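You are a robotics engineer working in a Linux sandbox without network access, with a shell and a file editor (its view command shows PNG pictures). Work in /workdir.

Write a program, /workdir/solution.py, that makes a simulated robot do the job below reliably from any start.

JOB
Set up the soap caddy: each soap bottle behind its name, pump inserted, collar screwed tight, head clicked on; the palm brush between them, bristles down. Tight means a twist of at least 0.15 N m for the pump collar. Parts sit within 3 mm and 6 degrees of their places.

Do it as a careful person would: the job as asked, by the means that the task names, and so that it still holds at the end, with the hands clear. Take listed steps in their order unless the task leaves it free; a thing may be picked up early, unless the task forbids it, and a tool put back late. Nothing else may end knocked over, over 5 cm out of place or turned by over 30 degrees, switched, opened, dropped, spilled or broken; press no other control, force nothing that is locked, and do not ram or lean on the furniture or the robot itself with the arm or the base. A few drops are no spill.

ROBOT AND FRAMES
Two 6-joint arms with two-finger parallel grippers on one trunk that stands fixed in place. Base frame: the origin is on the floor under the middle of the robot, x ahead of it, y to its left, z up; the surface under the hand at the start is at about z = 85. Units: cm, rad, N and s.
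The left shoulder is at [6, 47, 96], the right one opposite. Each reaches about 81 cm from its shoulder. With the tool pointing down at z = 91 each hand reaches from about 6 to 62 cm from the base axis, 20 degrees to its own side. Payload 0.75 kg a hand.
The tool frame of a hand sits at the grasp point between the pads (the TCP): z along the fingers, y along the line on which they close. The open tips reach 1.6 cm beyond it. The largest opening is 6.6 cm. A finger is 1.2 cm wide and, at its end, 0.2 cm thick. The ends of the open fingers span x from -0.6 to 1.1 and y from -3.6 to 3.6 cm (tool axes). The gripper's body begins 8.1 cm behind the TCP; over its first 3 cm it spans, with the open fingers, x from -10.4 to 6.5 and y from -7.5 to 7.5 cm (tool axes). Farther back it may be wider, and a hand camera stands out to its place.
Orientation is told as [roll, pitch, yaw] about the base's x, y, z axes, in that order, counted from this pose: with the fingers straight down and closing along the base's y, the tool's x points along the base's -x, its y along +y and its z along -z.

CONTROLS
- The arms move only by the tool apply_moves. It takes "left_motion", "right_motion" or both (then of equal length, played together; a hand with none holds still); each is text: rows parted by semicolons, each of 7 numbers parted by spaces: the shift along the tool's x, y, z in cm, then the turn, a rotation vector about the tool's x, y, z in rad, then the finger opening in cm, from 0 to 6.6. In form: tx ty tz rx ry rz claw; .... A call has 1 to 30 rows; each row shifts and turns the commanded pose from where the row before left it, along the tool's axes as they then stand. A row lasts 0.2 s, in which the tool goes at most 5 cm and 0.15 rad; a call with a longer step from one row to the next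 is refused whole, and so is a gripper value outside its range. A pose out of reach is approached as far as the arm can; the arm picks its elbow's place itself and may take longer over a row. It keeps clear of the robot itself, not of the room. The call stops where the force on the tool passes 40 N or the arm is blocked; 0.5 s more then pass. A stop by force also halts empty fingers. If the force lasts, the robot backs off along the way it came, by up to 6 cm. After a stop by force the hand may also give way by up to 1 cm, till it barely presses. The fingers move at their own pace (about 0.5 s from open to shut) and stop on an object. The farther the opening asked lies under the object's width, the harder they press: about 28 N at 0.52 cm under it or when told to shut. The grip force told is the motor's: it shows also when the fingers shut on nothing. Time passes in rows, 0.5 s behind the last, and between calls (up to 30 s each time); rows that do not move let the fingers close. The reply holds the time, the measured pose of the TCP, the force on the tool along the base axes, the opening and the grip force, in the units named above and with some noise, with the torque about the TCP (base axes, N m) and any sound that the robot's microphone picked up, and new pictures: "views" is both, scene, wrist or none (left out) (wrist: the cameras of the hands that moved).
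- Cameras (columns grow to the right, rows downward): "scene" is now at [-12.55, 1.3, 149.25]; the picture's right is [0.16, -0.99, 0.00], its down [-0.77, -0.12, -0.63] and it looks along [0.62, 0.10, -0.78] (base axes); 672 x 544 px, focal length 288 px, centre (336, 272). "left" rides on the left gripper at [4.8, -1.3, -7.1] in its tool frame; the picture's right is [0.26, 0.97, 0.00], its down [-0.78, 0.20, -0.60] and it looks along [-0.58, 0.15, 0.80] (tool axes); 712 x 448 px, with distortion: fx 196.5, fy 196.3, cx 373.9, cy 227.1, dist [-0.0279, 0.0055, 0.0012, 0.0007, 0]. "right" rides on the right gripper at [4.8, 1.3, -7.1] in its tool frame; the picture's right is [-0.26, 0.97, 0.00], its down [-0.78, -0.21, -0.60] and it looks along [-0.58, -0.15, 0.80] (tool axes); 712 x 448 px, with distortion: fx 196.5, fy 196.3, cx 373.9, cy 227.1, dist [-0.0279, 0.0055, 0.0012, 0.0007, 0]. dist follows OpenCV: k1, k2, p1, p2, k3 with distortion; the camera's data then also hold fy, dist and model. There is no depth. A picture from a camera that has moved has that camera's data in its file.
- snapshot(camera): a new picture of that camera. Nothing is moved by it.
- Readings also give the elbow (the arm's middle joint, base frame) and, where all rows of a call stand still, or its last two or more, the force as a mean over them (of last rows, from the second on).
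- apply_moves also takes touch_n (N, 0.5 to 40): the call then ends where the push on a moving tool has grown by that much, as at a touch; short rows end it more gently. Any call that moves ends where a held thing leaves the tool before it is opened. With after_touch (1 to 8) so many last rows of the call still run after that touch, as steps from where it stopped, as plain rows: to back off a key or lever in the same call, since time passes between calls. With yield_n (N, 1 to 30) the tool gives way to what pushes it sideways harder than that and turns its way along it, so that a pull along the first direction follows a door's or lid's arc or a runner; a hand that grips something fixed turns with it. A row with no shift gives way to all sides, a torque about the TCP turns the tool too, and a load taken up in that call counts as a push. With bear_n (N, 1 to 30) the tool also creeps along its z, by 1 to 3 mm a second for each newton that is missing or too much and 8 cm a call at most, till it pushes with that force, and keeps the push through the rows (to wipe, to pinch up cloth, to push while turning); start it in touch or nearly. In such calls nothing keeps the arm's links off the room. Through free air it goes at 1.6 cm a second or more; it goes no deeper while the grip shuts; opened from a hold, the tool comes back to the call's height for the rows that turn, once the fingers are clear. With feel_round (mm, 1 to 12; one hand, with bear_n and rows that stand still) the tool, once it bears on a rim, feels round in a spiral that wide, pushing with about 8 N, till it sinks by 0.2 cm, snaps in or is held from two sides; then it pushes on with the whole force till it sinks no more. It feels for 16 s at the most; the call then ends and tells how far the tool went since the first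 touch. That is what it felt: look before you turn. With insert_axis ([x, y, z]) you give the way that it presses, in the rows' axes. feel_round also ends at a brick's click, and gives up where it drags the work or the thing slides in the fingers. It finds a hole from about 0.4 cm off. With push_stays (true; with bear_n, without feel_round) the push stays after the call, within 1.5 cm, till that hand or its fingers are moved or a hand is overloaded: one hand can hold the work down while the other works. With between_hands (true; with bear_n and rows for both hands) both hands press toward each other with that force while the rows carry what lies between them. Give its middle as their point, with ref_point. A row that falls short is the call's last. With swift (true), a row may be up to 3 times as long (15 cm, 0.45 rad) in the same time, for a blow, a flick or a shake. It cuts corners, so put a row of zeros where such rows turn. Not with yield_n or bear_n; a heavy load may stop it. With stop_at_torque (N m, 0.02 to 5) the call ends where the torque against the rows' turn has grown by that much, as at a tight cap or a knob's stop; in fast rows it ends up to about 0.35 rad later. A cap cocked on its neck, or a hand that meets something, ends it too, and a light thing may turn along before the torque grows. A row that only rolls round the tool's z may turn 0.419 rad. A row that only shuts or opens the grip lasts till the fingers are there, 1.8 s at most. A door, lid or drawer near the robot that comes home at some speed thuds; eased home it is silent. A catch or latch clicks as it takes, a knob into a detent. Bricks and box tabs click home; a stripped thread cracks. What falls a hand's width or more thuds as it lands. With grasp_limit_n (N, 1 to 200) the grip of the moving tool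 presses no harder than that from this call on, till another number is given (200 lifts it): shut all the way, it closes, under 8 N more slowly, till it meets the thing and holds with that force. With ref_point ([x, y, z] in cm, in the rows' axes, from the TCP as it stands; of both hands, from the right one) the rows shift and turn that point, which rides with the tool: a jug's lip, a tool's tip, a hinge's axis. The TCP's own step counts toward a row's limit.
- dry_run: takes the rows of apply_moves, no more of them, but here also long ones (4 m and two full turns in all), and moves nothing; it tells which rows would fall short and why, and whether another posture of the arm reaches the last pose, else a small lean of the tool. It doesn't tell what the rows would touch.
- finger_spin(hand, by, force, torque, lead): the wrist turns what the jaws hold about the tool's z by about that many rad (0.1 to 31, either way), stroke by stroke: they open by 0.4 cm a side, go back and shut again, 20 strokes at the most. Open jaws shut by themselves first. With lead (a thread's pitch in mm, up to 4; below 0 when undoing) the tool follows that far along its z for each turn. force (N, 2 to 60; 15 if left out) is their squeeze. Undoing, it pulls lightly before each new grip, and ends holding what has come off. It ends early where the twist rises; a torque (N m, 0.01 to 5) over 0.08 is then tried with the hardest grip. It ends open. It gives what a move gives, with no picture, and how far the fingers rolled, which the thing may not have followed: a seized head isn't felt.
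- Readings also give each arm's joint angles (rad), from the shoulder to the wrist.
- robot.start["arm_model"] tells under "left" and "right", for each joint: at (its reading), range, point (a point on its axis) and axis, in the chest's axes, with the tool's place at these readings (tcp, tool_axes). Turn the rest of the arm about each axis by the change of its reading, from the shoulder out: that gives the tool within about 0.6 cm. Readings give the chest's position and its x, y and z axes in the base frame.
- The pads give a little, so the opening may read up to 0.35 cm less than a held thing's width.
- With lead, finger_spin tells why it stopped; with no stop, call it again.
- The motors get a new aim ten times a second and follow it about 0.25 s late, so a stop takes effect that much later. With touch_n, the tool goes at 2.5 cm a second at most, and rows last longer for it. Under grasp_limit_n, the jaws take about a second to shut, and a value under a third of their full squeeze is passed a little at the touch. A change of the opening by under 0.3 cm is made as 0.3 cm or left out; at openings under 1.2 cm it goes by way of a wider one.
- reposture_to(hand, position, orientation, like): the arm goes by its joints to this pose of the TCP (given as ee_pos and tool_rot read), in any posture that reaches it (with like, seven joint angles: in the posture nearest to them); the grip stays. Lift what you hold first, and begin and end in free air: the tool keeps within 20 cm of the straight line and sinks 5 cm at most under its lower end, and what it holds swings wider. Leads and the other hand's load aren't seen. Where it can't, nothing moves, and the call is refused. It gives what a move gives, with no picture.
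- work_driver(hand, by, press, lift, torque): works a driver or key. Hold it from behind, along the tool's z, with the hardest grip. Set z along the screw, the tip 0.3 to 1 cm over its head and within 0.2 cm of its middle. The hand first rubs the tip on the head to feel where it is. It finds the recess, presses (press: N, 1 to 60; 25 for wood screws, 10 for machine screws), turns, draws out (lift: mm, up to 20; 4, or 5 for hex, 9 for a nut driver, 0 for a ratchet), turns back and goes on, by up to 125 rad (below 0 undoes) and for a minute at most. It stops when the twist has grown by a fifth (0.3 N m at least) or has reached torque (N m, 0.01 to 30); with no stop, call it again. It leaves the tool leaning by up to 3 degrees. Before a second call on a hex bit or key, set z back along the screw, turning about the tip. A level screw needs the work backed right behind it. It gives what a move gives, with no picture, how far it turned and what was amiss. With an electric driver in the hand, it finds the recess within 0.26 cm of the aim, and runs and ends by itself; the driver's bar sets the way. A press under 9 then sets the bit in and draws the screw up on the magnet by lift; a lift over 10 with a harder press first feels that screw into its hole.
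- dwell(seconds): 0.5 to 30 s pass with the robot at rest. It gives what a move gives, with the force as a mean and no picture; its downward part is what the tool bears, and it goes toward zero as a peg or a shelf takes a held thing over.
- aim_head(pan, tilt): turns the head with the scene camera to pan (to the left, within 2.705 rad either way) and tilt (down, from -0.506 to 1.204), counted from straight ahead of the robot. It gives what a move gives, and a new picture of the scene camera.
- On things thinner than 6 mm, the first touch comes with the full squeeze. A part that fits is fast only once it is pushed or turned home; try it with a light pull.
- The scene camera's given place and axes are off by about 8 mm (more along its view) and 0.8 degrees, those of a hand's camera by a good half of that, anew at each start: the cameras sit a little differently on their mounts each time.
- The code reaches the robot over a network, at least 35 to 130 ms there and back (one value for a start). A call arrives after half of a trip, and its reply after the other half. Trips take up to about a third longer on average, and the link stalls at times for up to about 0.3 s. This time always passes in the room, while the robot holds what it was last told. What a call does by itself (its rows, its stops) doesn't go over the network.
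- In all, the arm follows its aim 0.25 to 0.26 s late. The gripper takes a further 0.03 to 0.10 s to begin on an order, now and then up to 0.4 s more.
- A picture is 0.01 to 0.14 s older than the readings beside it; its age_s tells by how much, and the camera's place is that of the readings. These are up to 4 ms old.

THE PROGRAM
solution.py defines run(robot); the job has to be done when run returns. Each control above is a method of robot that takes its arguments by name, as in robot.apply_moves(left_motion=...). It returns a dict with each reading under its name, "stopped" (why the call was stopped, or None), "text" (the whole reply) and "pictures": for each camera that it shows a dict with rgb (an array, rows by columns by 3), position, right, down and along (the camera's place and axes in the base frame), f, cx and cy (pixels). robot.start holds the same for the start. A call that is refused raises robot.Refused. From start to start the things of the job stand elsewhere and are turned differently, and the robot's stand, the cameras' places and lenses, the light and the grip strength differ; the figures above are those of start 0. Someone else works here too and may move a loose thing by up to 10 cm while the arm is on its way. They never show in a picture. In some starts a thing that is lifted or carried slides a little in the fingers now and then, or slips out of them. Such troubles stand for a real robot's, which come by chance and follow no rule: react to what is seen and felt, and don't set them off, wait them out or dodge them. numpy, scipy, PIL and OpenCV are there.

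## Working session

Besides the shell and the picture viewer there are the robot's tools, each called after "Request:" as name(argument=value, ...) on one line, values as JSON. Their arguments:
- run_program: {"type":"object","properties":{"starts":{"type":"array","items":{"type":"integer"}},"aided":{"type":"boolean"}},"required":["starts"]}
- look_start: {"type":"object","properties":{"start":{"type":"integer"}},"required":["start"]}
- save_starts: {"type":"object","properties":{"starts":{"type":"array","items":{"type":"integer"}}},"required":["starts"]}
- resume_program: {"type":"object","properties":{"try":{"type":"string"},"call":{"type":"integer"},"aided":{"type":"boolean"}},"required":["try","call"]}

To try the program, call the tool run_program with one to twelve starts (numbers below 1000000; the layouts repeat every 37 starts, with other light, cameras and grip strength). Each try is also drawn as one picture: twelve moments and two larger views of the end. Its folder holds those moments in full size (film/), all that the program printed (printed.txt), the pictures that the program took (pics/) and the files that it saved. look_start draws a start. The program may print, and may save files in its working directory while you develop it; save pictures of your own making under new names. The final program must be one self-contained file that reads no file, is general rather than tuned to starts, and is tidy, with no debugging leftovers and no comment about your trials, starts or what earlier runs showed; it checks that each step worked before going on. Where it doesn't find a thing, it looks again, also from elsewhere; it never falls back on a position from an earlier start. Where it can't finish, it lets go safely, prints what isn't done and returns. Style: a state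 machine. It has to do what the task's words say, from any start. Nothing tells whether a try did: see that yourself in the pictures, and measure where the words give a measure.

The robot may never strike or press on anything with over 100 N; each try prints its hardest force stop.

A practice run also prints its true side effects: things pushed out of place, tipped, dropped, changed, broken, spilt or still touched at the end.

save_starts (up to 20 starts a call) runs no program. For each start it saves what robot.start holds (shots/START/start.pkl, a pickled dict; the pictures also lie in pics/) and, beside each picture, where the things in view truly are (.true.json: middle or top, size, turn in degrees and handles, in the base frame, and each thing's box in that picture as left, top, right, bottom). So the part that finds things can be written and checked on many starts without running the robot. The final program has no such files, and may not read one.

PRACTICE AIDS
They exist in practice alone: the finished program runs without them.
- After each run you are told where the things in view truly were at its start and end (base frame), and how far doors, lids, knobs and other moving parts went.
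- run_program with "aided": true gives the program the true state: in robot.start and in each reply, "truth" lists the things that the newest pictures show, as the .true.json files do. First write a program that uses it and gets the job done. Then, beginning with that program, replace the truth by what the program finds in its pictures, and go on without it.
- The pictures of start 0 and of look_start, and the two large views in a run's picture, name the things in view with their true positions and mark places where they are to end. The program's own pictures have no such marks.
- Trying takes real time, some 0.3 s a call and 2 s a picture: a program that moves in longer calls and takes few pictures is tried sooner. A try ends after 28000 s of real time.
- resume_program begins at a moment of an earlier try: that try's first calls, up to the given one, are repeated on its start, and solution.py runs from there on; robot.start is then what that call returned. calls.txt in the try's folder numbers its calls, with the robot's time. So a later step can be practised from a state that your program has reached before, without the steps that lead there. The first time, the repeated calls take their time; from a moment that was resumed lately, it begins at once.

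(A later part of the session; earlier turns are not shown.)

```bash
cd /workdir && cat src/f_scene.py
```

```text
# ---------------------------------------------------------------- what is on the counter

STOCK = {"caddy": 1, "stand": 1, "dish bottle": 1, "hand bottle": 1, "brush": 1, "collar": 2, "head": 2, "insert": 2,
         "scrubber": 1}
WORK_MIDDLE, WORK_EXTENT = np.array([51.5, 8.0, COUNTER]), (24.5, 53.0)
UPRIGHT_YAWS = {"caddy": range(40, 141, 5), "stand": range(0, 180, 10), "head": range(0, 360, 20),
                "scrubber": range(0, 180, 10)}
LEAST_SCORE = {"caddy": 0.52, "stand": 0.45, "dish bottle": 0.45, "hand bottle": 0.35, "brush": 0.35,
               "collar": 0.6, "head": 0.62, "insert": 0.55, "scrubber": 0.4}
# The ways in which a part comes to rest when it falls: how far it is tipped, and how it is rolled about its axis.
RESTING = {"dish bottle": [(0, 0), (90, 0)], "hand bottle": [(0, 0), (90, 0)], "brush": [(0, 0), (95, 0), (180, 0)],
           "insert": [(84, 0), (105, 0), (66, 0), (180, 0)], "collar": [(0, 0), (90, 0), (180, 0)],
           "head": [(0, 0), (90, 77), (90, -77), (180, 0)]}
STAND_HOLES = [(-2.8, 0, 0.9), (2.8, 0, 0.9)]
HOLE_SPACING = 7.5
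# Where an insert may lodge: the holes, the level and the point of its axis that meet there, and how far it is tipped.
LODGING = {"stand": ((-2.8, 2.8), 9.4, 5.7, (0.2, 0.32, 0.44, 0.56, 0.68)),
           "caddy": ((-HOLE_SPACING, 0, HOLE_SPACING), 2.3, 9.7, (1.94, 2.08))}
# How far a thing may shift along, and turn about, three axes when it is fitted to pictures.
ANYHOW = (0.6, 0.6, 0.3, 0.06, 0.06, 0.15)
ON_COUNTER = (0.8, 0.8, 0.08, 0, 0, 0.15)
IN_SEAT = (0.25, 0.25, 0.08, 0.004, 0.004, 0)
JUST_SEATED = (0.15, 0.15, 0.2, 0.02, 0.02, 0.05)
IN_FINGERS = (0.1, 0.03, 0.25, 0.02, 0.1, 0.04)
SWUNG = (0.25, 0.25, 0.25, 0.05, 0.1, 0.05)
GOOD_SHARE = 0.42


def upright_poses(kind, spot):
    return [Thing(kind, spot, about_z(np.radians(yaw))) for yaw in UPRIGHT_YAWS.get(kind, [0])]


def resting_poses(kind, spot):
    """For each way of resting, the poses in which a fallen thing may lie over a spot."""
    for tip, roll in np.radians(RESTING[kind]):
        yaws = np.radians(range(0, 360, 12)) if np.sin(tip) > 0.1 or kind == "head" else [0.0]
        poses = [Thing(kind, spot, about_z(yaw) @ about_y(tip) @ about_z(roll), True) for yaw in yaws]
        yield [pose.moved(spot - np.r_[pose.middle()[:2], pose.lowest()]) for pose in poses]


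def lodged_poses(ledge):
    """The poses in which an insert may lodge in a free hole: askew in its stand, or top first in the caddy."""
    holes, level, pivot, tips = LODGING[ledge.kind]
    inserts = [Thing("insert", ledge.at([x, 0, level - pivot]), fallen=True) for x in holes
               if all(abs(part.seat[0] - x) > 1.5 for part in ledge.carries)]
    return [insert.moved(rotation=about_z(yaw) @ about_y(tip), pivot=pivot)
            for insert, yaw, tip in product(inserts, np.radians(range(0, 360, 10)), tips)]


class Place(NamedTuple):
    """Where a part's foot goes: a point of the thing that takes it, or a spot on the counter, with its axes there."""
    base: Thing
    point: np.ndarray
    attitude: np.ndarray = np.eye(3)

    def foot(self):
        return self.base.at(self.point) if self.base else self.point


class Scene:
    """The things that rest on the counter, what they carry, the thing in a hand, and parts that have to be sought."""

    def __init__(self):
        self.loose, self.held, self.missing = [], None, []

    def things(self, without=None):
        left_out = without.family() if without else []
        return [thing for root in self.loose for thing in root.family() if thing not in left_out]

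    def all_of(self, kind):
        roots = self.loose + self.missing + ([self.held] if self.held else [])
        return [thing for root in roots for thing in root.family() if thing.kind == kind]

    def one(self, kind):
        return next(iter(self.all_of(kind)), None)

    def lineage(self, thing):
        """The things that carry a thing, from the counter up, and the thing itself."""
        return [carrier for carrier in self.things() if thing in carrier.family()]

    def remove(self, thing):
        carriers = self.lineage(thing)
        (carriers[-2].carries if len(carriers) > 1 else self.loose).remove(thing)

    def lose(self, part):
        """Note that a part has to be sought, starting from where it was last."""
        if part is self.held:
            self.held = None
        else:
            self.remove(part)
        self.missing.append(part)
        part.set_aside, part.unseen = False, 0

    def regain(self, part, pose, seats):
        """Note where a missing part is. It has fallen unless it stands in one of the seats or on the counter."""
        part.place(pose.foot, pose.axes)
        self.missing.remove(part)
        for seat in seats:
            if norm(part.foot - seat.foot()) < 1.0 and part.tilt() < 0.2:
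                return seat.base.take(part, seat.point)
        part.fallen = bool(part.tilt() > 0.2 or part.foot[2] > COUNTER + 1)
        if not part.fallen:
            part.straighten(part.foot)
        self.loose.append(part)

    def others(self, thing):
        return [other for other in self.things() if other is not thing]

    def match(self, thing, view, radius):
        """Search round a thing's place. Returns the best score, the pose there, and how much of it should show."""
        wide = radius > 5
        free = uncovered(view, self.things(thing) if wide else self.others(thing))
        expected = (sample(free, view.project(thing.outline(view)[0])) > 0.5).mean()
        if thing.kind == "head":
            turns = np.radians(range(-180, 180, 20))
        elif len(thing.shape.boxes) or thing.tilt() > 0.5:
            turns = np.radians(range(-48, 49, 6) if wide else range(-12, 13, 4))
        else:
            turns = [0.0]
        found = search(view, free, [thing.moved(rotation=about_z(angle)) for angle in turns], (radius, radius))
        return (*(found[0] if found else (0.0, thing)), expected)

    def discover(self, kind, view):
        """Add the unknown things of a kind that stand upright in a view. Inserts come with their stand."""
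        missing = STOCK[kind] - len(self.all_of(kind))
        if missing <= 0 or kind == "insert":
            return
        found = search(view, uncovered(view, self.things()), upright_poses(kind, WORK_MIDDLE), WORK_EXTENT)
        found = [thing for score, thing in found if score > LEAST_SCORE[kind] and self.plausible(thing)]
        self.loose += found[:missing]
        if found and kind == "stand":
            for hole in STAND_HOLES[:STOCK["insert"] - len(self.all_of("insert"))]:
                found[0].take(Thing("insert", hole), hole)

    def plausible(self, thing):
        """Whether a pose lies in the work area and cuts into no other thing."""
        within = (np.abs(thing.middle() - WORK_MIDDLE)[:2] < np.add(WORK_EXTENT, 1)).all()
        return within and all(other.distance(thing.surface(), 0.0).min() > -0.9 for other in self.things(thing))

    def take_stock(self, view):
        """Bring the known things up to date from a wide view, and add those that are missing."""
        for thing in sorted(self.loose, key=lambda thing: list(STOCK).index(thing.kind)):
            score, _, expected = self.match(thing, view, 1.6)
            if not thing.fallen and expected > 0.3 and score < 0.75 * expected * LEAST_SCORE[thing.kind]:
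                score, pose, _ = self.match(thing, view, 12.0)
                if score > LEAST_SCORE[thing.kind] * (0.7 if thing.carries else 1.0):
                    thing.place(pose.foot, pose.axes)
                elif expected > 0.8 and not thing.carries and thing.kind != "caddy":
                    self.loose.remove(thing)
        for kind in STOCK:
            self.discover(kind, view)

    def guesses(self, kind, view, spot, extent, ledge=None):
        """Scored poses in which a part may have come to rest round a spot, on the counter or on top of a ledge."""
        free, spot = uncovered(view, self.others(ledge)), np.r_[spot[:2], COUNTER]
        if ledge:
            top = ledge.at(ledge.shape.skin[ledge.shape.skin[:, 2] > ledge.shape.height - 0.1])
            free *= view.cover(np.vstack([top + shift for shift in circle(2.0, 3.0, np.arange(6.0))] + [top]), 2)
            spot[2] = top[0, 2]
        return [found for trials in resting_poses(kind, spot) for found in search(view, free, trials, extent)[:3]]

    def identify(self, part, views, spot, extent, seats):
        """Of a missing part's poses round a spot or in the seats: how well the best one is borne out, and that pose."""
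        others = self.things()

        def likeliest(trials, count, spread):
            trials = sorted(trials, key=lambda trial: -support(trial, views, others))
            return [fit(trial, views, others, spread)[1] for trial in trials[:count]]

        ledges = [thing for thing in self.loose if thing.kind in LODGING
                  and norm((thing.foot - spot)[:2]) < thing.shape.radius + extent]
        poses = [pose for view, ledge in product(views, [None] + ledges)
                 for _, pose in self.guesses(part.kind, view, spot, (extent, extent), ledge)]
        lying = likeliest(poses, 12, ANYHOW)
        lying += likeliest([pose.moved(rotation=turn(np.pi * pose.axes[:, 0])) for pose in lying[:4]], 4, ANYHOW)
        lodged = [pose for ledge in ledges if part.kind == "insert" for pose in lodged_poses(ledge)]
        seated = [pose for seat in seats for pose in upright_poses(part.kind, seat.foot())]
        # The more poses of a sort there are, the likelier it is that one of them fits by chance.
        odds = [(-0.1 * (pose.lowest() > COUNTER + 2), pose) for pose in lying if self.plausible(pose)]
        odds += [(0.0, pose) for pose in likeliest(lodged, 3, ANYHOW)]
        odds += [(0.1, pose) for pose in likeliest(seated, 6, IN_SEAT)]
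        return max(((bonus + support(pose, views, others) + 0.03 * pose.axes[:, 2] @ part.axes[:, 2], pose)
                    for bonus, pose in odds), key=first_item, default=(0.0, part))

    def refine(self, thing, view):
        """Mend a thing's place a little by one more close view."""
        share, pose = fit(thing, [view], self.others(thing), (0.08, 0.08, 0.02, 0, 0, 0.002), reaches=(5, 3, 2, 2))
        if share > GOOD_SHARE:
            thing.place(pose.foot, pose.axes)

    def best_fit(self, thing, views, spread):
        """Fit a thing to the edges that lie close to its outline, and to those that lie farther off."""
        fits = [fit(thing, views, self.others(thing), spread, reaches=narrowing(first)) for first in (6, 18)]
        return max(fits, key=first_item)

    def locate(self, thing, views):
        """Fit a thing, and those that carry it, to close views. Returns whether it is there."""
        root, *carried = self.lineage(thing)
        share, pose = self.best_fit(root, views, ON_COUNTER)
        retries = (2.5, views, 0.7), (2.5, views[-1:], GOOD_SHARE), (12.0, views[-1:], GOOD_SHARE)
        for radius, recent, enough in retries:
            if share < enough:
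                score, start, expected = self.match(root, views[-1], radius)
                if score > 0.2 and (expected > 0.3 or root is thing):
                    other_share, other_pose = fit(start, recent, self.things(root), ON_COUNTER, reaches=narrowing(9))
                    if other_share > max(share + 0.08, GOOD_SHARE if radius < 5 else 0.6):
                        share, pose = other_share, other_pose
        for member, inner in zip([root] + carried, carried + [None]):
            if share > GOOD_SHARE * 0.8:
                member.place(pose.foot, pose.axes)
            if inner:
                share, pose = self.best_fit(inner, views, IN_SEAT)
        thing.unseen = 0 if share > GOOD_SHARE * 0.8 else thing.unseen + 1
        return not thing.unseen

    def free_spots(self, view, room, near):
        """Spots on the counter with bare room around them: first those that are roomy and near a point, well apart."""
        spots = np.array(list(product(np.arange(33, 56, 1.5), np.arange(-42, 41, 1.5), [COUNTER])))
        disc = np.vstack([circle(0, radius, np.linspace(0, 6.2, 20)) for radius in np.linspace(0.8, room, 4)])
        rooms = cKDTree(np.vstack([thing.surface()[:, :2] for thing in self.things()])).query(spots[:, :2])[0]
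        dark = sample(view.colour, view.project(spots[:, None] + disc)).max((1, 2)) < 105
        bare = dark & view.sees(spots) & (rooms > room)
        costs, chosen = np.linalg.norm(spots[:, :2] - near, axis=1) - 4 * np.minimum(rooms, 10), []
        for spot in spots[bare][np.argsort(costs[bare])]:
            if all(norm(spot - other) > 4 for other in chosen):
                chosen.append(spot)
        return chosen


NAMES_READ = 0.12


def name_evidence(view, caddy, others):
    """Above zero if the green name shows at the caddy's +x end or the orange one at its -x end, below if swapped."""
    eye, evidence = caddy.local(view.position), 0.0
    face, ratio = np.sign(eye[1]) * 3.5, np.log((view.colour[..., 0] + 4) / (view.colour[..., 1] + 4))
    free = uncovered(view, [other for other in others if norm(other.middle() - view.position) < norm(eye) + 5])
    panel = np.array(list(product(np.arange(4.0, 10.6, 0.1), [face], np.linspace(1.0, 2.0, 5))))
    for end in (1, -1):
        patch = view.project(caddy.at(panel * [end, 1, 1]))
        lettered, seen = np.abs(panel[:, 0] - HOLE_SPACING) < 2.1, sample(free, patch) > 0.99
        facing = unit(eye - [end * HOLE_SPACING, face, 1.5])[1] * np.sign(face)
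        if facing > 0.25 and seen[lettered].mean() > 0.6 and seen[~lettered].mean() > 0.3:
            tinge = sample(ratio, patch)[seen & lettered].mean() - np.median(sample(ratio, patch)[seen & ~lettered])
            evidence -= end * np.sign(tinge) * np.clip(abs(tinge) - 0.03, 0, 0.15)
    return evidence
```

```bash
cd /workdir && sed -n 1,380p src/g_job.py
```

```text
# ---------------------------------------------------------------- the job

BOTTLES = ("dish bottle", "hand bottle")
CADDY_FLOOR = 0.8
# How high the foot of a seated part lies over the foot of the insert or bottle that takes it.
SEAT_HEIGHT = {"insert": 3.1, "collar": 7.9, "head": 10.8}
# How nearly a part has to be over its seat, and how far above its place it may stop and still be in it.
SEATING, LOOSE_FIT = {"collar": (0.07, 1.3), "head": (0.07, 1.15)}, (0.13, 0.8)
THREAD_TRAVEL, THREAD_TURN = 0.6, 4 * np.pi
CLICK_TRAVEL = 0.6
CLICK_PUSHES = (10, 15, 20, 25, 30)
GIVE = 0.9
TWIST_WANTED = 0.28
MOST_SETBACKS, MOST_MISSES = 8, 4
STANDING, LYING, STEEP = (0.0, 0.2), (1.57, 1.8), 0.8
WITHIN_REACH = np.array([39.0, 0.0])
SEARCH_SPOTS = list(product((38, 58), (0, 20, -20, 40)))
HOPEFUL, CONVINCING = 0.3, 0.4


class State(Enum):
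    FIND_CADDY = auto()  # turn the head till the caddy shows
    CALIBRATE = auto()   # find the errors of the arms and cameras from views of the caddy
    READ_NAMES = auto()  # tell which bottle belongs at which end, and list the steps
    SURVEY = auto()      # bring the model of the counter up to date
    CHOOSE = auto()      # choose the next step
    SEEK = auto()        # look for a part that is missing
    PLAN = auto()        # choose a part, a hand, a hold and a place
    PICK = auto()        # take the part up
    CARRY = auto()       # bring it near its place, and look at that closely
    GAUGE = auto()       # measure how a part that had fallen hangs in the fingers
    SEAT = auto()        # lower the part into its place; a head is pressed on
    LET_GO = auto()      # open the fingers, and see that the part sits
    BRACE = auto()       # hold a bottle with one hand, and bring the other to its collar
    SCREW = auto()       # turn the collar till it is tight
    CLICK = auto()       # press on a head that has not clicked yet
    RECOVER = auto()     # free the hands after a setback
    FINISH = auto()      # clear the hands, and tell what is not done
    DONE = auto()


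class Step(NamedTuple):
    """One step of the job: what is done, to which kind of part, and for which bottle."""
    action: str
    kind: str
    bottle: str = ""

    def __str__(self):
        owner = "" if self.bottle in ("", self.kind) else f" of the {self.bottle}"
        return f"{self.action} the {self.kind}{owner}"


def collar_on(bottle, share=1.0):
    """A collar that is screwed on to a bottle by a share of its thread."""
    return Thing("collar", bottle.foot + (SEAT_HEIGHT["insert"] + SEAT_HEIGHT["collar"] - share * THREAD_TRAVEL) * UP)


class Job:
    """The state machine. Each state has a method of its name, which returns the next state."""

    def __init__(self, robot):
        self.robot, self.scene = robot, Scene()
        self.arms = left, right = Arm(robot, "left"), Arm(robot, "right")
        left.partner, right.partner = right, left
        # A fit or a plan that has nothing to work on raises a ValueError.
        self.troubles = Setback, robot.Refused, ValueError
        self.head_camera, self.overview, self.name_views = None, None, []
        self.holes, self.steps, self.step, self.setbacks = {}, [], None, Counter()
        # The part in transfer, its place, the way to either, its hold, and its likeness while that hold is known.
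        self.part = self.place = self.way = self.hold = self.likeness = self.twist = None

    def run(self, state=State.FIND_CADDY):
        while state is not State.DONE:
            try:
                state = getattr(self, state.name.lower())()
            except self.troubles as setback:
                print(f"Setback in {state.name}: {setback}")
                self.setbacks[self.step] += 1
                state = State.FINISH if self.setbacks[self.step] > MOST_SETBACKS + 4 else State.RECOVER

    # Knowledge

    def base_of(self, step):
        """The thing that takes the step's part, if it is ready for it."""
        if step.kind not in SEAT_HEIGHT:
            return self.scene.one("caddy")
        bottle = self.scene.one(step.bottle)
        return bottle and bottle.part(step.bottle if step.kind == "insert" else "insert")

    def seated(self, step):
        """The part that sits in the step's seat, if there is one."""
        base, point, _ = self.seat_of(step)
        return base and base.part_at(point)

    def is_done(self, step):
        part = self.seated(step)
        return bool(part) and part.kind == step.kind and (step.action == "seat" or part.fast)

    def seat_of(self, step):
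        if step.kind in SEAT_HEIGHT:
            return Place(self.base_of(step), SEAT_HEIGHT[step.kind] * UP)
        return Place(self.base_of(step), np.array([self.holes[step.kind], 0, CADDY_FLOOR]))

    def goal(self):
        """The part, upright where it is to be put."""
        return Thing(self.part.kind, self.place.foot())

    def free_seats(self, kinds):
        """The empty places that take parts of these kinds."""
        seats = [self.seat_of(step) for step in self.steps if step.action == "seat" and step.kind in kinds]
        if "insert" in kinds:
            seats += [Place(self.scene.one("stand"), hole) for hole in STAND_HOLES]
        return [seat for seat in seats if seat.base in self.scene.things() and not seat.base.part_at(seat.point)]

    def final_hold(self):
        """The hold as seen from the part's place. If it is not known, the fingers go down to just over the counter."""
        if not self.likeness:
            return Hold(self.hold.grip, 2.8 * UP, leaning(0, 0.5))
        return self.hold.laid(self.place.attitude, self.part.shape)

    def entry_depth(self):
        if not self.likeness:
            return self.part.shape.height
        return DEPTH[self.part.kind] if self.place.base else 0.0

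    def rise_of(self, part):
        seated = part not in self.scene.loose or (part.kind == "insert" and part.tilt() < STEEP)
        return DEPTH[part.kind] + 1.5 if seated else 3.0

    # Motion

    def load_of(self, arm):
        """Points on what the hand carries, in its own axes."""
        if not self.scene.held or arm is not self.way.arm:
            return NOTHING
        point, axes = self.hold.tool_on(self.scene.held)
        return (np.vstack([thing.surface() for thing in self.scene.held.family()]) - point) @ axes

    def go(self, arm, posture):
        obstacles, load = self.scene.things(), self.load_of(arm)
        if self.scene.held and not len(load):
            obstacles.append(self.scene.held)
        with suppress(Shortfall):
            return arm.travel(plan_route(arm, posture, obstacles, load))
        arm.travel(plan_route(arm, posture, obstacles, load))

    def park(self, arm):
        """Take an empty hand out of the way."""
        point = np.array([33.0, 42.0 * arm.side, 116.0])
        if norm(arm.pose()[0] - point) > 3 and not len(self.load_of(arm)):
            self.go(arm, arm.postures(point, leaning(arm.heading_to(point), 0.3)))

    def back_away(self, arm, away, distance=6.0):
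        point, axes = arm.pose()
        arm.follow(arm.line(point + distance * away, axes, step=1.5))

    def lower(self, arm, point, axes):
        """Lower the tool in short steps till something holds it up. Returns how far above the point that is."""
        arm.anchor()
        level = arm.pose()[0][2]
        while level > point[2] - GIVE and arm.pose()[0][2] - level < GIVE:
            level = max(level - 0.7, point[2] - GIVE - 0.01)
            arm.follow(arm.line(np.r_[point[:2], level], axes, arm.goal, 0.35), rest=1, touching=True)
        return arm.pose()[0][2] - point[2]

    def press(self, arm, point, axes):
        """Bear down over a point harder and harder till a snap is heard. End over it, so the bottle is left upright."""
        arm.relax()
        for push in CLICK_PUSHES:
            if "snap" not in arm.heard:
                aim = np.r_[point[:2], arm.pose(arm.goal)[0][2] - 0.15]
                arm.follow(arm.line(aim, axes, arm.goal).repeat(2, 0), rest=2, touching=True, push=push)
        arm.relax()
        arm.settle(np.r_[point[:2], arm.pose()[0][2]], axes, 0.25, 1.0, 3)
        return "snap" in arm.heard

    # Seeing

    def head_view(self):
        view = View(self.robot.snapshot(camera="scene")["pictures"]["scene"])
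        view.position, view.axes = self.head_camera or (view.position, view.axes)
        for arm in self.arms:
            cloud, needs = arm_cloud(arm, arm.joints, arm.gap, self.load_of(arm))
            view.free[view.cover(cloud[needs < 1], 3) | view.cover(cloud[needs > 1], 20)] = 0
        return view

    def look(self, arm):
        """A hand's view; what the hand holds is checked in it and then struck from it."""
        view = arm.look()
        if len(self.load_of(arm)):
            self.check_hold(arm, view)
            view.free = uncovered(view, self.scene.held.family())
        return view

    def check_hold(self, arm, view):
        """Make sure that the part is still in the hand, and find its new pose if it has slid."""
        part, (point, axes) = self.scene.held, arm.pose()
        if arm.gap < SHUT:
            raise Setback(f"the {part.kind} is no longer in the hand")
        part.place(*self.hold.thing_at(point, axes))
        if not self.likeness or len(self.likeness.trace[0]) < 20:
            return
        pivot, held = self.hold.grip.height, self.likeness
        frame = np.c_[cross(axes[:, 1], UP), axes[:, 1], UP]
        held.place(part.foot, part.axes)
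        results = [(fit(held, [view], (), np.zeros(6), reaches=(2,))[0] + 0.18, held)]
        for sunk, swing in product((0.0, 0.4, 0.9), (0.0, -0.15, 0.15)) if results[0][0] < 1 else ():
            start = held.moved(-sunk * UP, turn(swing * axes[:, 1]), pivot)
            share, pose = fit(start, [view], (), IN_FINGERS, frame, pivot, narrowing(9))
            results.append((share - 0.6 * angle_between(pose.axes, held.axes), pose))
        share, pose = max(results, key=first_item)
        if share < 0.45 or abs(arm.gap - self.hold.grip.width) > 0.7:
            self.likeness = None
            raise Setback(f"the {part.kind} has slid far in the fingers")
        self.note_hold(part, pose, self.hold.grip)

    def note_hold(self, part, pose, grip):
        """Note the pose in which the hand holds a part."""
        point, axes = self.way.arm.pose()
        part.place(pose.foot, pose.axes)
        self.hold = Hold(grip, part.local(point), part.axes.T @ axes)

    def watch(self, arm, thing, point, axes):
        """Fix a thing's place from two postures near a pose. Returns the views, or None if it is not there."""
        skin, views = thing.shape.skin, []
        marks = thing.at(skin[(skin[:, 2] > thing.shape.height - 3.4) | thing.fallen])
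        tilts = (0.0, 0.3) if self.scene.held and self.part.kind in BOTTLES else (0.0, 0.33, 0.66)
        for posture in plan_views_near(arm, point, axes, tilts, marks, self.scene.things(), self.load_of(arm)):
            self.go(arm, posture)
            views.append(self.look(arm))
            before = thing.middle()
            found = self.scene.locate(thing, views)
            if found and norm(thing.middle() - before) > 2.5:
                return views[-1:]
        return views if found else None

    # States: getting ready

    def find_caddy(self):
        for arm in self.arms:
            arm.opening = OPEN
            self.park(arm)
        for spot in ((45, 8), (50, 25), (50, -10)):
            offset = np.r_[spot, COUNTER] - self.robot.start["pictures"]["scene"]["position"]
            pan, tilt = np.arctan2(offset[1], offset[0]), np.arcsin(-unit(offset)[2])
            reply = self.robot.aim_head(pan=float(pan), tilt=float(tilt))
            self.scene, self.head_camera = Scene(), None
            self.scene.take_stock(View(reply["pictures"]["scene"]))
            if self.scene.one("caddy"):
                return State.CALIBRATE
        raise Setback("the caddy is not in sight")

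    def calibrate(self):
        caddy = self.scene.one("caddy")
        marks, views = caddy.at(box_points(*caddy.shape.boxes[0], 4.0)), []
        for arm in self.arms:
            postures, _ = lookouts(arm, marks, self.scene.things(), COUNTER + 19, self.setbacks[None])
            for posture in telling_postures(arm, postures, marks, 9):
                self.go(arm, posture)
                views.append(arm.look())
            self.park(arm)
        self.name_views = Calibration(self.arms, caddy, views).solve()
        if min(sum(view.arm is arm for view in self.name_views) for arm in self.arms) < 7:
            for arm in self.arms:
                arm.errors = np.zeros(15)
            raise Setback("the views of the caddy do not agree")
        view = self.head_view()
        if lock_on_caddy(view, caddy) < 0.5:
            raise Setback("the caddy is not where the hands saw it")
        self.head_camera = view.position, view.axes
        self.scene.loose = [caddy]
        self.scene.take_stock(view)
        return State.READ_NAMES

    def read_names(self):
        caddy = self.scene.one("caddy")
        votes = [name_evidence(view, caddy, self.scene.others(caddy)) for view in self.name_views]
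        far_side = np.sign(caddy.axes[0, 1]) * 3.5
        for arm, end in product(self.arms, (HOLE_SPACING, -HOLE_SPACING)):
            if abs(np.sum(votes)) < NAMES_READ:
                marks = caddy.at([[end + x, far_side, 1.5] for x in np.linspace(-2.5, 2.5, 9)])
                posture = lookout_behind(arm, marks, np.sign(far_side) * caddy.axes[:, 1], self.scene.things())
                if posture is not None:
                    self.park(arm.partner)
                    self.go(arm, posture)
                    view = arm.look()
                    self.scene.locate(caddy, [view])
                    votes.append(name_evidence(view, caddy, self.scene.others(caddy)))
        if abs(np.sum(votes)) < NAMES_READ:
            raise Setback("the names on the caddy cannot be read")
        dish_end = np.sign(np.sum(votes)) * HOLE_SPACING
        self.holes = {"dish bottle": dish_end, "hand bottle": -dish_end, "brush": 0.0}
        bottles = sorted(BOTTLES, key=lambda kind: -caddy.at([self.holes[kind], 0, 0])[1])
        for bottle in bottles:
            self.steps += [Step("seat", bottle, bottle), Step("seat", "insert", bottle),
                           Step("seat", "collar", bottle), Step("tighten", "collar", bottle)]
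        self.steps += [Step(action, "head", bottle) for bottle in bottles for action in ("seat", "click")]
        self.steps.append(Step("seat", "brush"))
        return State.SURVEY

    def survey(self):
        for arm in self.arms:
            self.park(arm)
        self.overview = self.head_view()
        self.scene.take_stock(self.overview)
        return State.CARRY if self.scene.held else State.CHOOSE

    # States: deciding

    def open_steps(self):
        """The steps that can be taken, in order. A bottle that was taken out for its collar waits for that."""
        blocked = set()
        for step in self.steps:
            bottle = self.scene.one(step.bottle)
            waits = (step.kind == step.bottle and bottle and bottle.set_aside
                     and not any(self.given_up(other) for other in self.steps if other.bottle == step.bottle)
                     and not self.is_done(Step("tighten", "collar", step.bottle)))
            if self.is_done(step) or waits:
                continue
            if self.given_up(step) or (step.bottle in blocked and step.kind != step.bottle):
                blocked.add(step.bottle)
            else:
                yield step

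    def given_up(self, step):
        return self.setbacks[step] >= MOST_SETBACKS

    def choose(self):
        self.step = next(self.open_steps(), None)
        if self.step is None:
            return State.FINISH
        for thing in reversed(self.scene.things()):
            if thing.unseen >= MOST_MISSES and thing.kind != "caddy":
                self.scene.lose(thing)
        if self.scene.missing:
            return State.SEEK
        if self.step.action == "click":
            return State.CLICK
        if self.step.kind == "collar":
            bottle = self.scene.one(self.step.bottle)
            self.twist = plan_twist(self.arms, bottle, collar_on(bottle), self.scene.things())
            if self.twist.cost > (50 if bottle.set_aside else 10.5):
                return self.set_aside(bottle)
            if self.step.action == "tighten":
                return State.BRACE
        return State.PLAN

    def spare_parts(self):
        in_use = [self.seated(step) for step in self.steps if self.is_done(step)]
        return [part for part in self.scene.all_of(self.step.kind) if part not in in_use]

    def plan(self):
        """Choose a part for the step, and its way. A fallen one comes first, unless that has failed too often."""
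        fallen_first = self.setbacks[self.step] < MOST_SETBACKS / 2
        parts = [part for part in self.spare_parts() if part.fallen == fallen_first] or self.spare_parts()
        if not parts:
            self.scene.missing.append(Thing(self.step.kind, WORK_MIDDLE))
            return State.SEEK
        if parts[0].fallen and self.step.kind != "insert":
            return self.turn_over(parts[0])
        way, part = min(((self.way_to_seat(part, self.scene.things(part), self.rise_of(part)), part) for part in parts),
                        key=lambda entry: entry[0].cost + 0.02 * norm(entry[1].foot - self.seat_of(self.step).foot()))
        if way.cost < 9:
            return self.begin(part, way, self.seat_of(self.step))
        if part.fallen:
            return self.turn_over(part)
        return self.set_aside(self.scene.one(self.step.bottle) if part.kind == "insert" else part)

    def begin(self, part, way, place):
        self.part, self.way, self.place = part, way, place
        return State.PICK

    def way_to_seat(self, part, obstacles, rise):
        picks = plan_picks(self.arms, part, part.entry_in(GRIPS)[:1], obstacles, rise)
        return plan_transfer(picks, Thing(part.kind, self.seat_of(self.step).foot()), obstacles, DEPTH[part.kind] + 1.5)

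    def set_aside(self, part):
        """Plan to put a part on a free spot, or a bottle into the other hole, from where the step can be done."""
```

```bash
cd /workdir && sed -n 381,760p src/g_job.py
```

```text
        obstacles, best = self.scene.things(part), (np.inf, None, None)
        picks = plan_picks(self.arms, part, GRIPS[part.kind], obstacles, self.rise_of(part))
        places = self.free_seats(BOTTLES) if part.kind in BOTTLES and part.kind != self.step.kind else []
        places += [Place(None, spot) for spot in self.scene.free_spots(self.overview, 4.5, WITHIN_REACH)[:20]]
        for place in places:
            moved = Thing(part.kind, place.foot())
            if part.kind == self.step.kind:
                onward = self.way_to_seat(moved, obstacles, 3.0)
            else:
                onward = plan_twist(self.arms, moved, collar_on(moved), obstacles + [moved])
            if onward.cost < best[0]:
                way = plan_transfer(picks, moved, obstacles, DEPTH[part.kind] + 1.5 if place.base else 2.0)
                best = min(best, (way.cost + onward.cost, way, place), key=first_item)
            if best[0] < 6:
                break
        if best[1] is None:
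            raise Setback(f"no hand can bring the {part.kind} to where it is needed")
        return self.begin(part, *best[1:])

    def turn_over(self, part):
        """Plan to stand a fallen part on a free spot; or else to lay it on its side, or as it lies, on one."""
        near = WITHIN_REACH + [0, 0.4 * part.foot[1]]
        spots = self.scene.free_spots(self.overview, 5.0 + part.shape.height / 8, near)[:9]
        others = self.scene.things(part)
        stages = [STANDING] * (part.kind != "insert") + [LYING] * (abs(part.tilt() - np.pi / 2) > 0.7) + [[None]]
        for obstacles in (others, [thing for thing in others if thing.shape.height > 2.5]):
            picks = plan_picks(self.arms, part, part.entry_in(GRIPS), obstacles, 3.0)
            for tips in stages:
                options = []
                for spot, tip in product(spots, tips):
                    attitude = (lambda hold: part.axes) if tip is None else partial(Hold.tipped, angle=tip)
                    way = plan_transfer(picks, Thing(part.kind, spot), others, 2.0,
                                        lambda hold: hold.laid(attitude(hold), part.shape))
                    if way.cost < 14:
                        options.append((way.cost + 3 * (tip or 0), way, Place(None, spot, attitude(way.spun_hold()))))
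                if options:
                    return self.begin(part, *min(options, key=first_item)[1:])
        raise Setback(f"no hand can take the {part.kind} as it lies")

    # States: seeking a part

    def seek(self):
        """Look for a missing part from above: where it was last, where the head's camera hints at it, then all over."""
        part, searched = self.scene.missing[0], []
        seats = self.free_seats(self.holes if part.kind in self.holes else [part.kind])
        hints = self.scene.guesses(part.kind, self.overview, WORK_MIDDLE, WORK_EXTENT)
        hints = [pose.middle() for _, pose in sorted(hints, key=lambda hint: -hint[0])[:3]]
        for spot in [part.middle(), *hints, *(seat.foot() for seat in seats), *SEARCH_SPOTS]:
            spot = np.r_[spot[:2], COUNTER]
            if any(norm(spot - other) < 5 for other in searched):
                continue
            searched.append(spot)
            score, pose = self.look_down(part, spot, 12.0, 18.0, seats)
            if score > HOPEFUL:
                score, pose = self.look_down(part, pose.middle() - UP, 2.5, 10 + 0.6 * part.shape.height, seats)
                if score > CONVINCING:
                    self.scene.regain(part, pose, seats)
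                    return State.CHOOSE
        self.scene.missing.remove(part)
        self.setbacks[self.step] += 2
        raise Setback(f"no {part.kind} is in sight")

    def look_down(self, part, spot, extent, height, seats):
        """Look round a spot from several sides. Returns how likely the part's likeliest pose is, and that pose."""
        rings = (1.0, 0.7 * extent + part.shape.height / 3, np.arange(12.0)), (part.shape.height, 2.0, np.arange(6.0))
        marks, views = spot + np.vstack([circle(*ring) for ring in rings]), []
        for arm in sorted(self.arms, key=lambda arm: norm(arm.shoulder - spot)):
            postures, _ = lookouts(arm, marks, self.scene.things(), spot[2] + height, self.setbacks[self.step])
            if len(postures) and len(views) < 3:
                self.park(arm.partner)
                for posture in spread_out(arm, postures, spot, 4):
                    with suppress(Setback):
                        self.go(arm, posture)
                        views.append(arm.look())
        return self.scene.identify(part, views, spot, extent, seats) if len(views) > 1 else (0.0, part)

    # States: moving a part

    def pick(self):
        if not self.grasp(self.part):
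            return State.CHOOSE
        self.take_up(self.way.arm, self.part)
        return State.CARRY

    def grasp(self, part):
        """Close the fingers on a part. Returns False if it has moved so far that a new plan is needed."""
        arm, way, grip = self.way.arm, self.way, self.way.hold.grip
        planned_point, planned_axes = way.tool_on(part)
        self.park(arm.partner)
        arm.opening = grip.opening
        views = self.watch(arm, part, *way.tool_on(part, 5.0))
        for back in (BACK_OFF, 3.0):
            if not views:
                self.lose_sight_of(part)
            point, axes = way.tool_on(part)
            if norm(point - planned_point) > 2.5 or angle_between(axes, planned_axes) > 0.35:
                return False
            if back == BACK_OFF:
                self.go(arm, arm.postures(*way.tool_on(part, back)))
            else:
                arm.follow(arm.line(*way.tool_on(part, back), step=1.5))
                views = views if self.scene.locate(part, views + [arm.look()]) else None
        if not views:
            self.lose_sight_of(part)
        if norm(way.tool_on(part)[0] - point) > 1.0:
            self.back_away(arm, way.away)
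            return False
        point, axes = way.tool_on(part)
        arm.follow(arm.line(point, axes), rest=1)
        arm.settle(point, axes, 0.18, 0.2, 3)
        arm.grip(0)
        if abs(arm.gap - grip.width) > 0.6 or arm.gap < SHUT:
            raise Setback(f"the fingers did not close on the {part.kind}")
        return True

    def lose_sight_of(self, part):
        if self.scene.lineage(part)[0].kind != "caddy":
            self.scene.lose(part)
        raise Setback(f"the {part.kind} is not where it was seen")

    def take_up(self, arm, part):
        """Note how the fingers hold the part, and lift it clear."""
        view, rise, grip = arm.look(), self.rise_of(part), self.way.hold.grip
        point, axes = arm.pose()
        centred = part.moved(axes[:, 1] * ((point - part.on_axis(grip.height)) @ axes[:, 1] + grip.pad[1]))
        spread = (0.1, 0.1, 0.1, 0.06, 0.01, 0.06) if part.fallen else (0.04, 0.06, 0.04, 0.01, 0.01, 0.05)
        _, pose = fit(centred, [view], self.scene.others(part), spread, axes, grip.height, narrowing(9))
        self.note_hold(part, pose, grip)
        self.scene.remove(part)
        self.scene.held, self.likeness = part, traced(part, view)
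        arm.follow(arm.line(point + rise * (part.axes[:, 2] if part.fallen and part.tilt() < STEEP else UP), axes))

    def way_to_place(self, headroom):
        rise = self.entry_depth() + headroom
        return plan_approach(self.way.arm, self.goal(), self.final_hold(), self.scene.things(), rise, False)

    def carry(self):
        arm, part, depth = self.way.arm, self.part, self.entry_depth()
        way = self.way_to_place(1.5)
        if np.isinf(way.cost) or not self.likeness or (self.place.base and self.place.base.unseen >= MOST_MISSES):
            return self.put_down()
        self.way = way
        if self.place.base:
            point, axes = way.tool_on(self.goal())
            if not self.watch(arm, self.place.base, point + (depth + 2.0) * UP, axes):
                raise Setback(f"the seat of the {part.kind} is not where it was seen")
            if norm(way.tool_on(self.goal())[0] - point) > 2.0:
                return State.CARRY
        return State.GAUGE if self.place.base and part.fallen else State.SEAT

    def gauge(self):
        """Measure with the other hand's camera how a part that was taken up lying hangs in the fingers."""
        arm, other, part, pivot = self.way.arm, self.way.arm.partner, self.part, self.hold.grip.height
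        views, (point, axes), others = [arm.look()], arm.pose(), self.scene.things()
        part.place(*self.hold.thing_at(point, axes))
        postures, shares = lookouts(other, part.surface()[::8], others + [part], point[2] - 6, self.setbacks[self.step])
        if len(postures):
            sights = unit(other.camera_pose(postures)[0] - part.middle())
            self.go(other, postures[np.argmax(shares * np.abs(sights @ axes[:, 1]))])
            views.append(other.look())
            self.park(other)
            starts = [part.moved(rotation=turn(swing * axes[:, 1]), pivot=pivot) for swing in np.arange(-5, 6) / 10]
            poses = [fit(start, views, others, SWUNG, axes, pivot, narrowing(9))[1] for start in starts]
            score, pose = max(((support(pose, views[1:], others), pose) for pose in poses), key=first_item)
            if score > HOPEFUL:
                self.note_hold(part, pose, self.hold.grip)
                self.likeness = traced(part, views[0])
        part.fallen = False
        return State.CARRY

    def put_down(self):
        """Choose a free spot for the part in the hand."""
        arm, part = self.way.arm, self.part
        spots = self.scene.free_spots(self.overview, part.shape.radius + 2.0, WITHIN_REACH + [0, 12 * arm.side])[:20]
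        for most, tip, spot in product((5, 14), STANDING * (part.kind != "insert") + LYING, spots):
            self.place = Place(None, spot, self.hold.tipped(tip))
            way = self.way_to_place(2.0)
            if way.cost < most + 9 * (tip == 0):
                self.way = way
                return State.SEAT
        raise Setback(f"there is no place for the {part.kind}")

    def seat(self):
        arm, part, base, depth = self.way.arm, self.part, self.place.base, self.entry_depth()
        precision, slack = SEATING.get(part.kind, LOOSE_FIT) if base else (0.2, 1.5 + depth)
        nudges = np.r_[0, 0, [1.7] * 4, 3.0, 3.0][:, None] * precision * circle(0, 1, 2.4 * np.arange(8))
        point, axes = self.way.tool_on(self.goal())
        self.go(arm, arm.postures(point + (depth + 2.0) * UP, axes))
        for nudge in nudges:
            view = self.look(arm)
            if base:
                self.scene.refine(base, view)
            point, axes = self.way._replace(hold=self.final_hold()).tool_on(self.goal())
            point = point + nudge
            over = point + (min(depth, 2.8 if part.kind == "collar" else depth) + 0.6) * UP
            arm.follow(arm.line(point + (depth + 0.8) * UP, axes), rest=1)
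            arm.follow(arm.line(over, axes), rest=1)
            arm.settle(over, axes, precision, 0.35, 6)
            arm.heard = ""
            if self.lower(arm, point, axes) < slack:
                part.fast = bool(base) and part.kind == "head" and self.press(arm, point, axes)
                return State.LET_GO
            arm.relax()
            arm.follow(arm.line(point + (depth + 1.5) * UP, axes))
        if not base:
            raise Setback(f"the {part.kind} cannot be put down")
        self.setbacks[self.step] += 1
        return self.put_down()

    def let_go(self):
        arm, part, (base, point, attitude) = self.way.arm, self.part, self.place
        arm.relax()
        part.place(*self.hold.thing_at(*arm.pose()))
        arm.grip(self.hold.grip.opening)
        if not base and (part.fallen or attitude[2, 2] < 1 or not self.likeness):
            self.setbacks[self.step] += 1
            self.scene.lose(part)
            self.back_away(arm, self.way.away, BACK_OFF)
            return State.SURVEY
        self.scene.held, part.set_aside = None, part.kind != self.step.kind
        if base:
            base.take(part, point)
        else:
            part.straighten(point)
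            self.scene.loose.append(part)
        score, rise = self.inspect(arm, part)
        if base and not part.fast and (score < 0.22 or rise > 1.3):
            self.scene.lose(part)
            raise Setback(f"the {part.kind} does not sit in its place")
        return State.SURVEY

    def inspect(self, arm, part):
        """Draw the hand back from a part. Returns how well the part shows, and how far it stands above its place."""
        self.back_away(arm, self.way.away, 3.0)
        view, others = arm.look(), self.scene.others(part)
        fits = [fit(part.moved(rise * UP), [view], others, JUST_SEATED) for rise in (0, 0.6, 1.5)]
        _, pose = max(fits, key=lambda result: result[0] - 0.1 * abs(result[1].foot[2] - part.foot[2]))
        self.back_away(arm, self.way.away, BACK_OFF - 3.0)
        return support(pose, [view], others), pose.foot[2] - part.foot[2]

    # States: making parts fast

    def brace(self):
        if np.isinf(self.twist.cost):
            raise Setback("the hands cannot both reach the bottle")
        bottle, way = self.scene.one(self.step.bottle), self.twist.brace
        arm, turner = way.arm, self.twist.turner
        planned = bottle.middle()
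        arm.opening, turner.arm.opening = OPEN, COLLAR_GRIP.opening
        self.go(arm, arm.postures(*way.tool_on(Thing(bottle.kind, bottle.foot), 7.0)))
        if not self.scene.locate(bottle, [arm.look()]):
            raise Setback("the bottle is not where it was seen")
        if norm(bottle.middle() - planned) > 2.0:
            return State.SURVEY
        point, axes = way.tool_on(Thing(bottle.kind, bottle.foot))
        arm.follow(arm.line(point, axes), rest=1)
        arm.settle(point, axes, 0.15, 0.3, 3)
        arm.grip(0)
        if abs(arm.gap - BOTTLE_GRIP.width) > 0.6:
            raise Setback("the fingers did not close on the bottle")
        arm.follow(arm.joints[None], rest=1, push=6.0)
        self.go(turner.arm, turner.arm.postures(*turner.tool_on(collar_on(bottle), 6.0)))
        view = turner.arm.look()
        for thing in (bottle, bottle.part("insert")):
            self.scene.refine(thing, view)
        return State.SCREW

    def take_collar(self, way, collar):
        """Close the fingers on a collar, higher up if they catch the bottle, and lower if they miss."""
        for _ in range(3):
            way.arm.settle(*way.tool_on(collar), 0.2, 0.2, 3)
            way.arm.grip(0)
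            excess = way.arm.gap - COLLAR_GRIP.width
            if abs(excess) < 0.4:
                return
            way.arm.grip(COLLAR_GRIP.opening)
            collar.place(collar.foot + 0.3 * np.sign(excess) * UP, collar.axes)
        raise Setback("the fingers did not close on the collar")

    def screw(self):
        _, brace, turner, last_spin = self.twist
        arm, bottle, collar = turner.arm, self.scene.one(self.step.bottle), self.seated(self.step)
        home = collar_on(bottle, 0.5)
        spins, pitch = np.linspace(turner.spin, last_spin, int((turner.spin - last_spin) / 0.07) + 2, retstep=True)
        arm.follow(arm.line(*turner.tool_on(home)), rest=1)
        most = max(collar.turned, THREAD_TURN) + 1.5 * np.pi
        while not collar.fast and collar.turned < most:
            self.take_collar(turner, home)
            stroke, done = arm.solve(*turner.hold.spun(spins).tool_on(home), arm.joints), 1
            arm.anchor()
            while done < len(stroke) and not collar.fast:
                rows = stroke[done:done + max(3, int((collar.turned - 0.93 * THREAD_TURN) / pitch))]
                arm.follow(rows, rest=2, touching=True, push=4.0)
                done, collar.turned = done + len(rows), collar.turned - len(rows) * pitch
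                collar.fast = (arm.torque[2] - brace.arm.torque[2]) / 2 > TWIST_WANTED
            arm.relax()
            arm.grip(COLLAR_GRIP.opening)
            if not collar.fast:
                arm.follow(stroke[-2::-1][len(stroke) % 2::2], rest=1)
        self.back_away(arm, -arm.pose()[1][:, 2])
        self.park(arm)
        brace.arm.relax()
        brace.arm.grip(OPEN)
        self.back_away(brace.arm, brace.away, 7.0)
        if not collar.fast:
            raise Setback("the collar does not get tight")
        bottle.part("insert").take(collar, (SEAT_HEIGHT["collar"] - THREAD_TRAVEL) * UP)
        return State.SURVEY

    def click(self):
        """Take hold of a head that sits on its stem without having clicked, and press it home."""
        head, grip, (insert, seat, _) = self.seated(self.step), GRIPS["head"][0], self.seat_of(self.step)
        insert.take(head, seat + CLICK_TRAVEL * UP)
        self.way = min((plan_approach(arm, head, grip.hold(lean), self.scene.things(head), 1.0, True)
                        for arm, lean in product(self.arms, LEANS[:5])), key=lambda way: way.cost)
        if np.isinf(self.way.cost):
            raise Setback("no hand can reach the head")
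        if not self.grasp(head):
            return State.CHOOSE
        arm = self.way.arm
        arm.heard = ""
        head.fast = self.press(arm, *arm.pose())
        arm.relax()
        arm.grip(grip.opening)
        insert.take(head, seat)
        score, rise = self.inspect(arm, head)
        head.fast = head.fast or (score > CONVINCING and rise < CLICK_TRAVEL / 2)
        if not head.fast:
            raise Setback("the head does not click on")
        return State.SURVEY

    # States: ending

    def free_hand(self, arm):
        if arm.opening == 0 and not len(self.load_of(arm)):
            arm.relax()
            arm.grip(min(OPEN, arm.gap + 2.5))
            self.back_away(arm, -arm.pose()[1][:, 2], 5.0)

    def recover(self):
        """Free the hands, but keep hold of a part that is being carried."""
        if self.scene.held and self.way.arm.gap < SHUT:
            self.part.place(*self.hold.thing_at(*self.way.arm.pose()))
            self.scene.lose(self.part)
        for arm in self.arms:
            self.free_hand(arm)
        return State.SURVEY if self.steps else State.FIND_CADDY

    def finish(self):
        """Set down what is still held, clear the hands, and tell what is left undone."""
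        with suppress(*self.troubles):
            if self.scene.held:
                self.put_down()
                self.seat()
                self.let_go()
        for arm in self.arms:
            with suppress(*self.troubles):
                self.free_hand(arm)
                self.park(arm)
        for step in self.steps or ["set up the caddy"]:
            if not self.steps or not self.is_done(step):
                print(f"Not done: {step}")
        return State.DONE


def run(robot):
    Job(robot).run()
```

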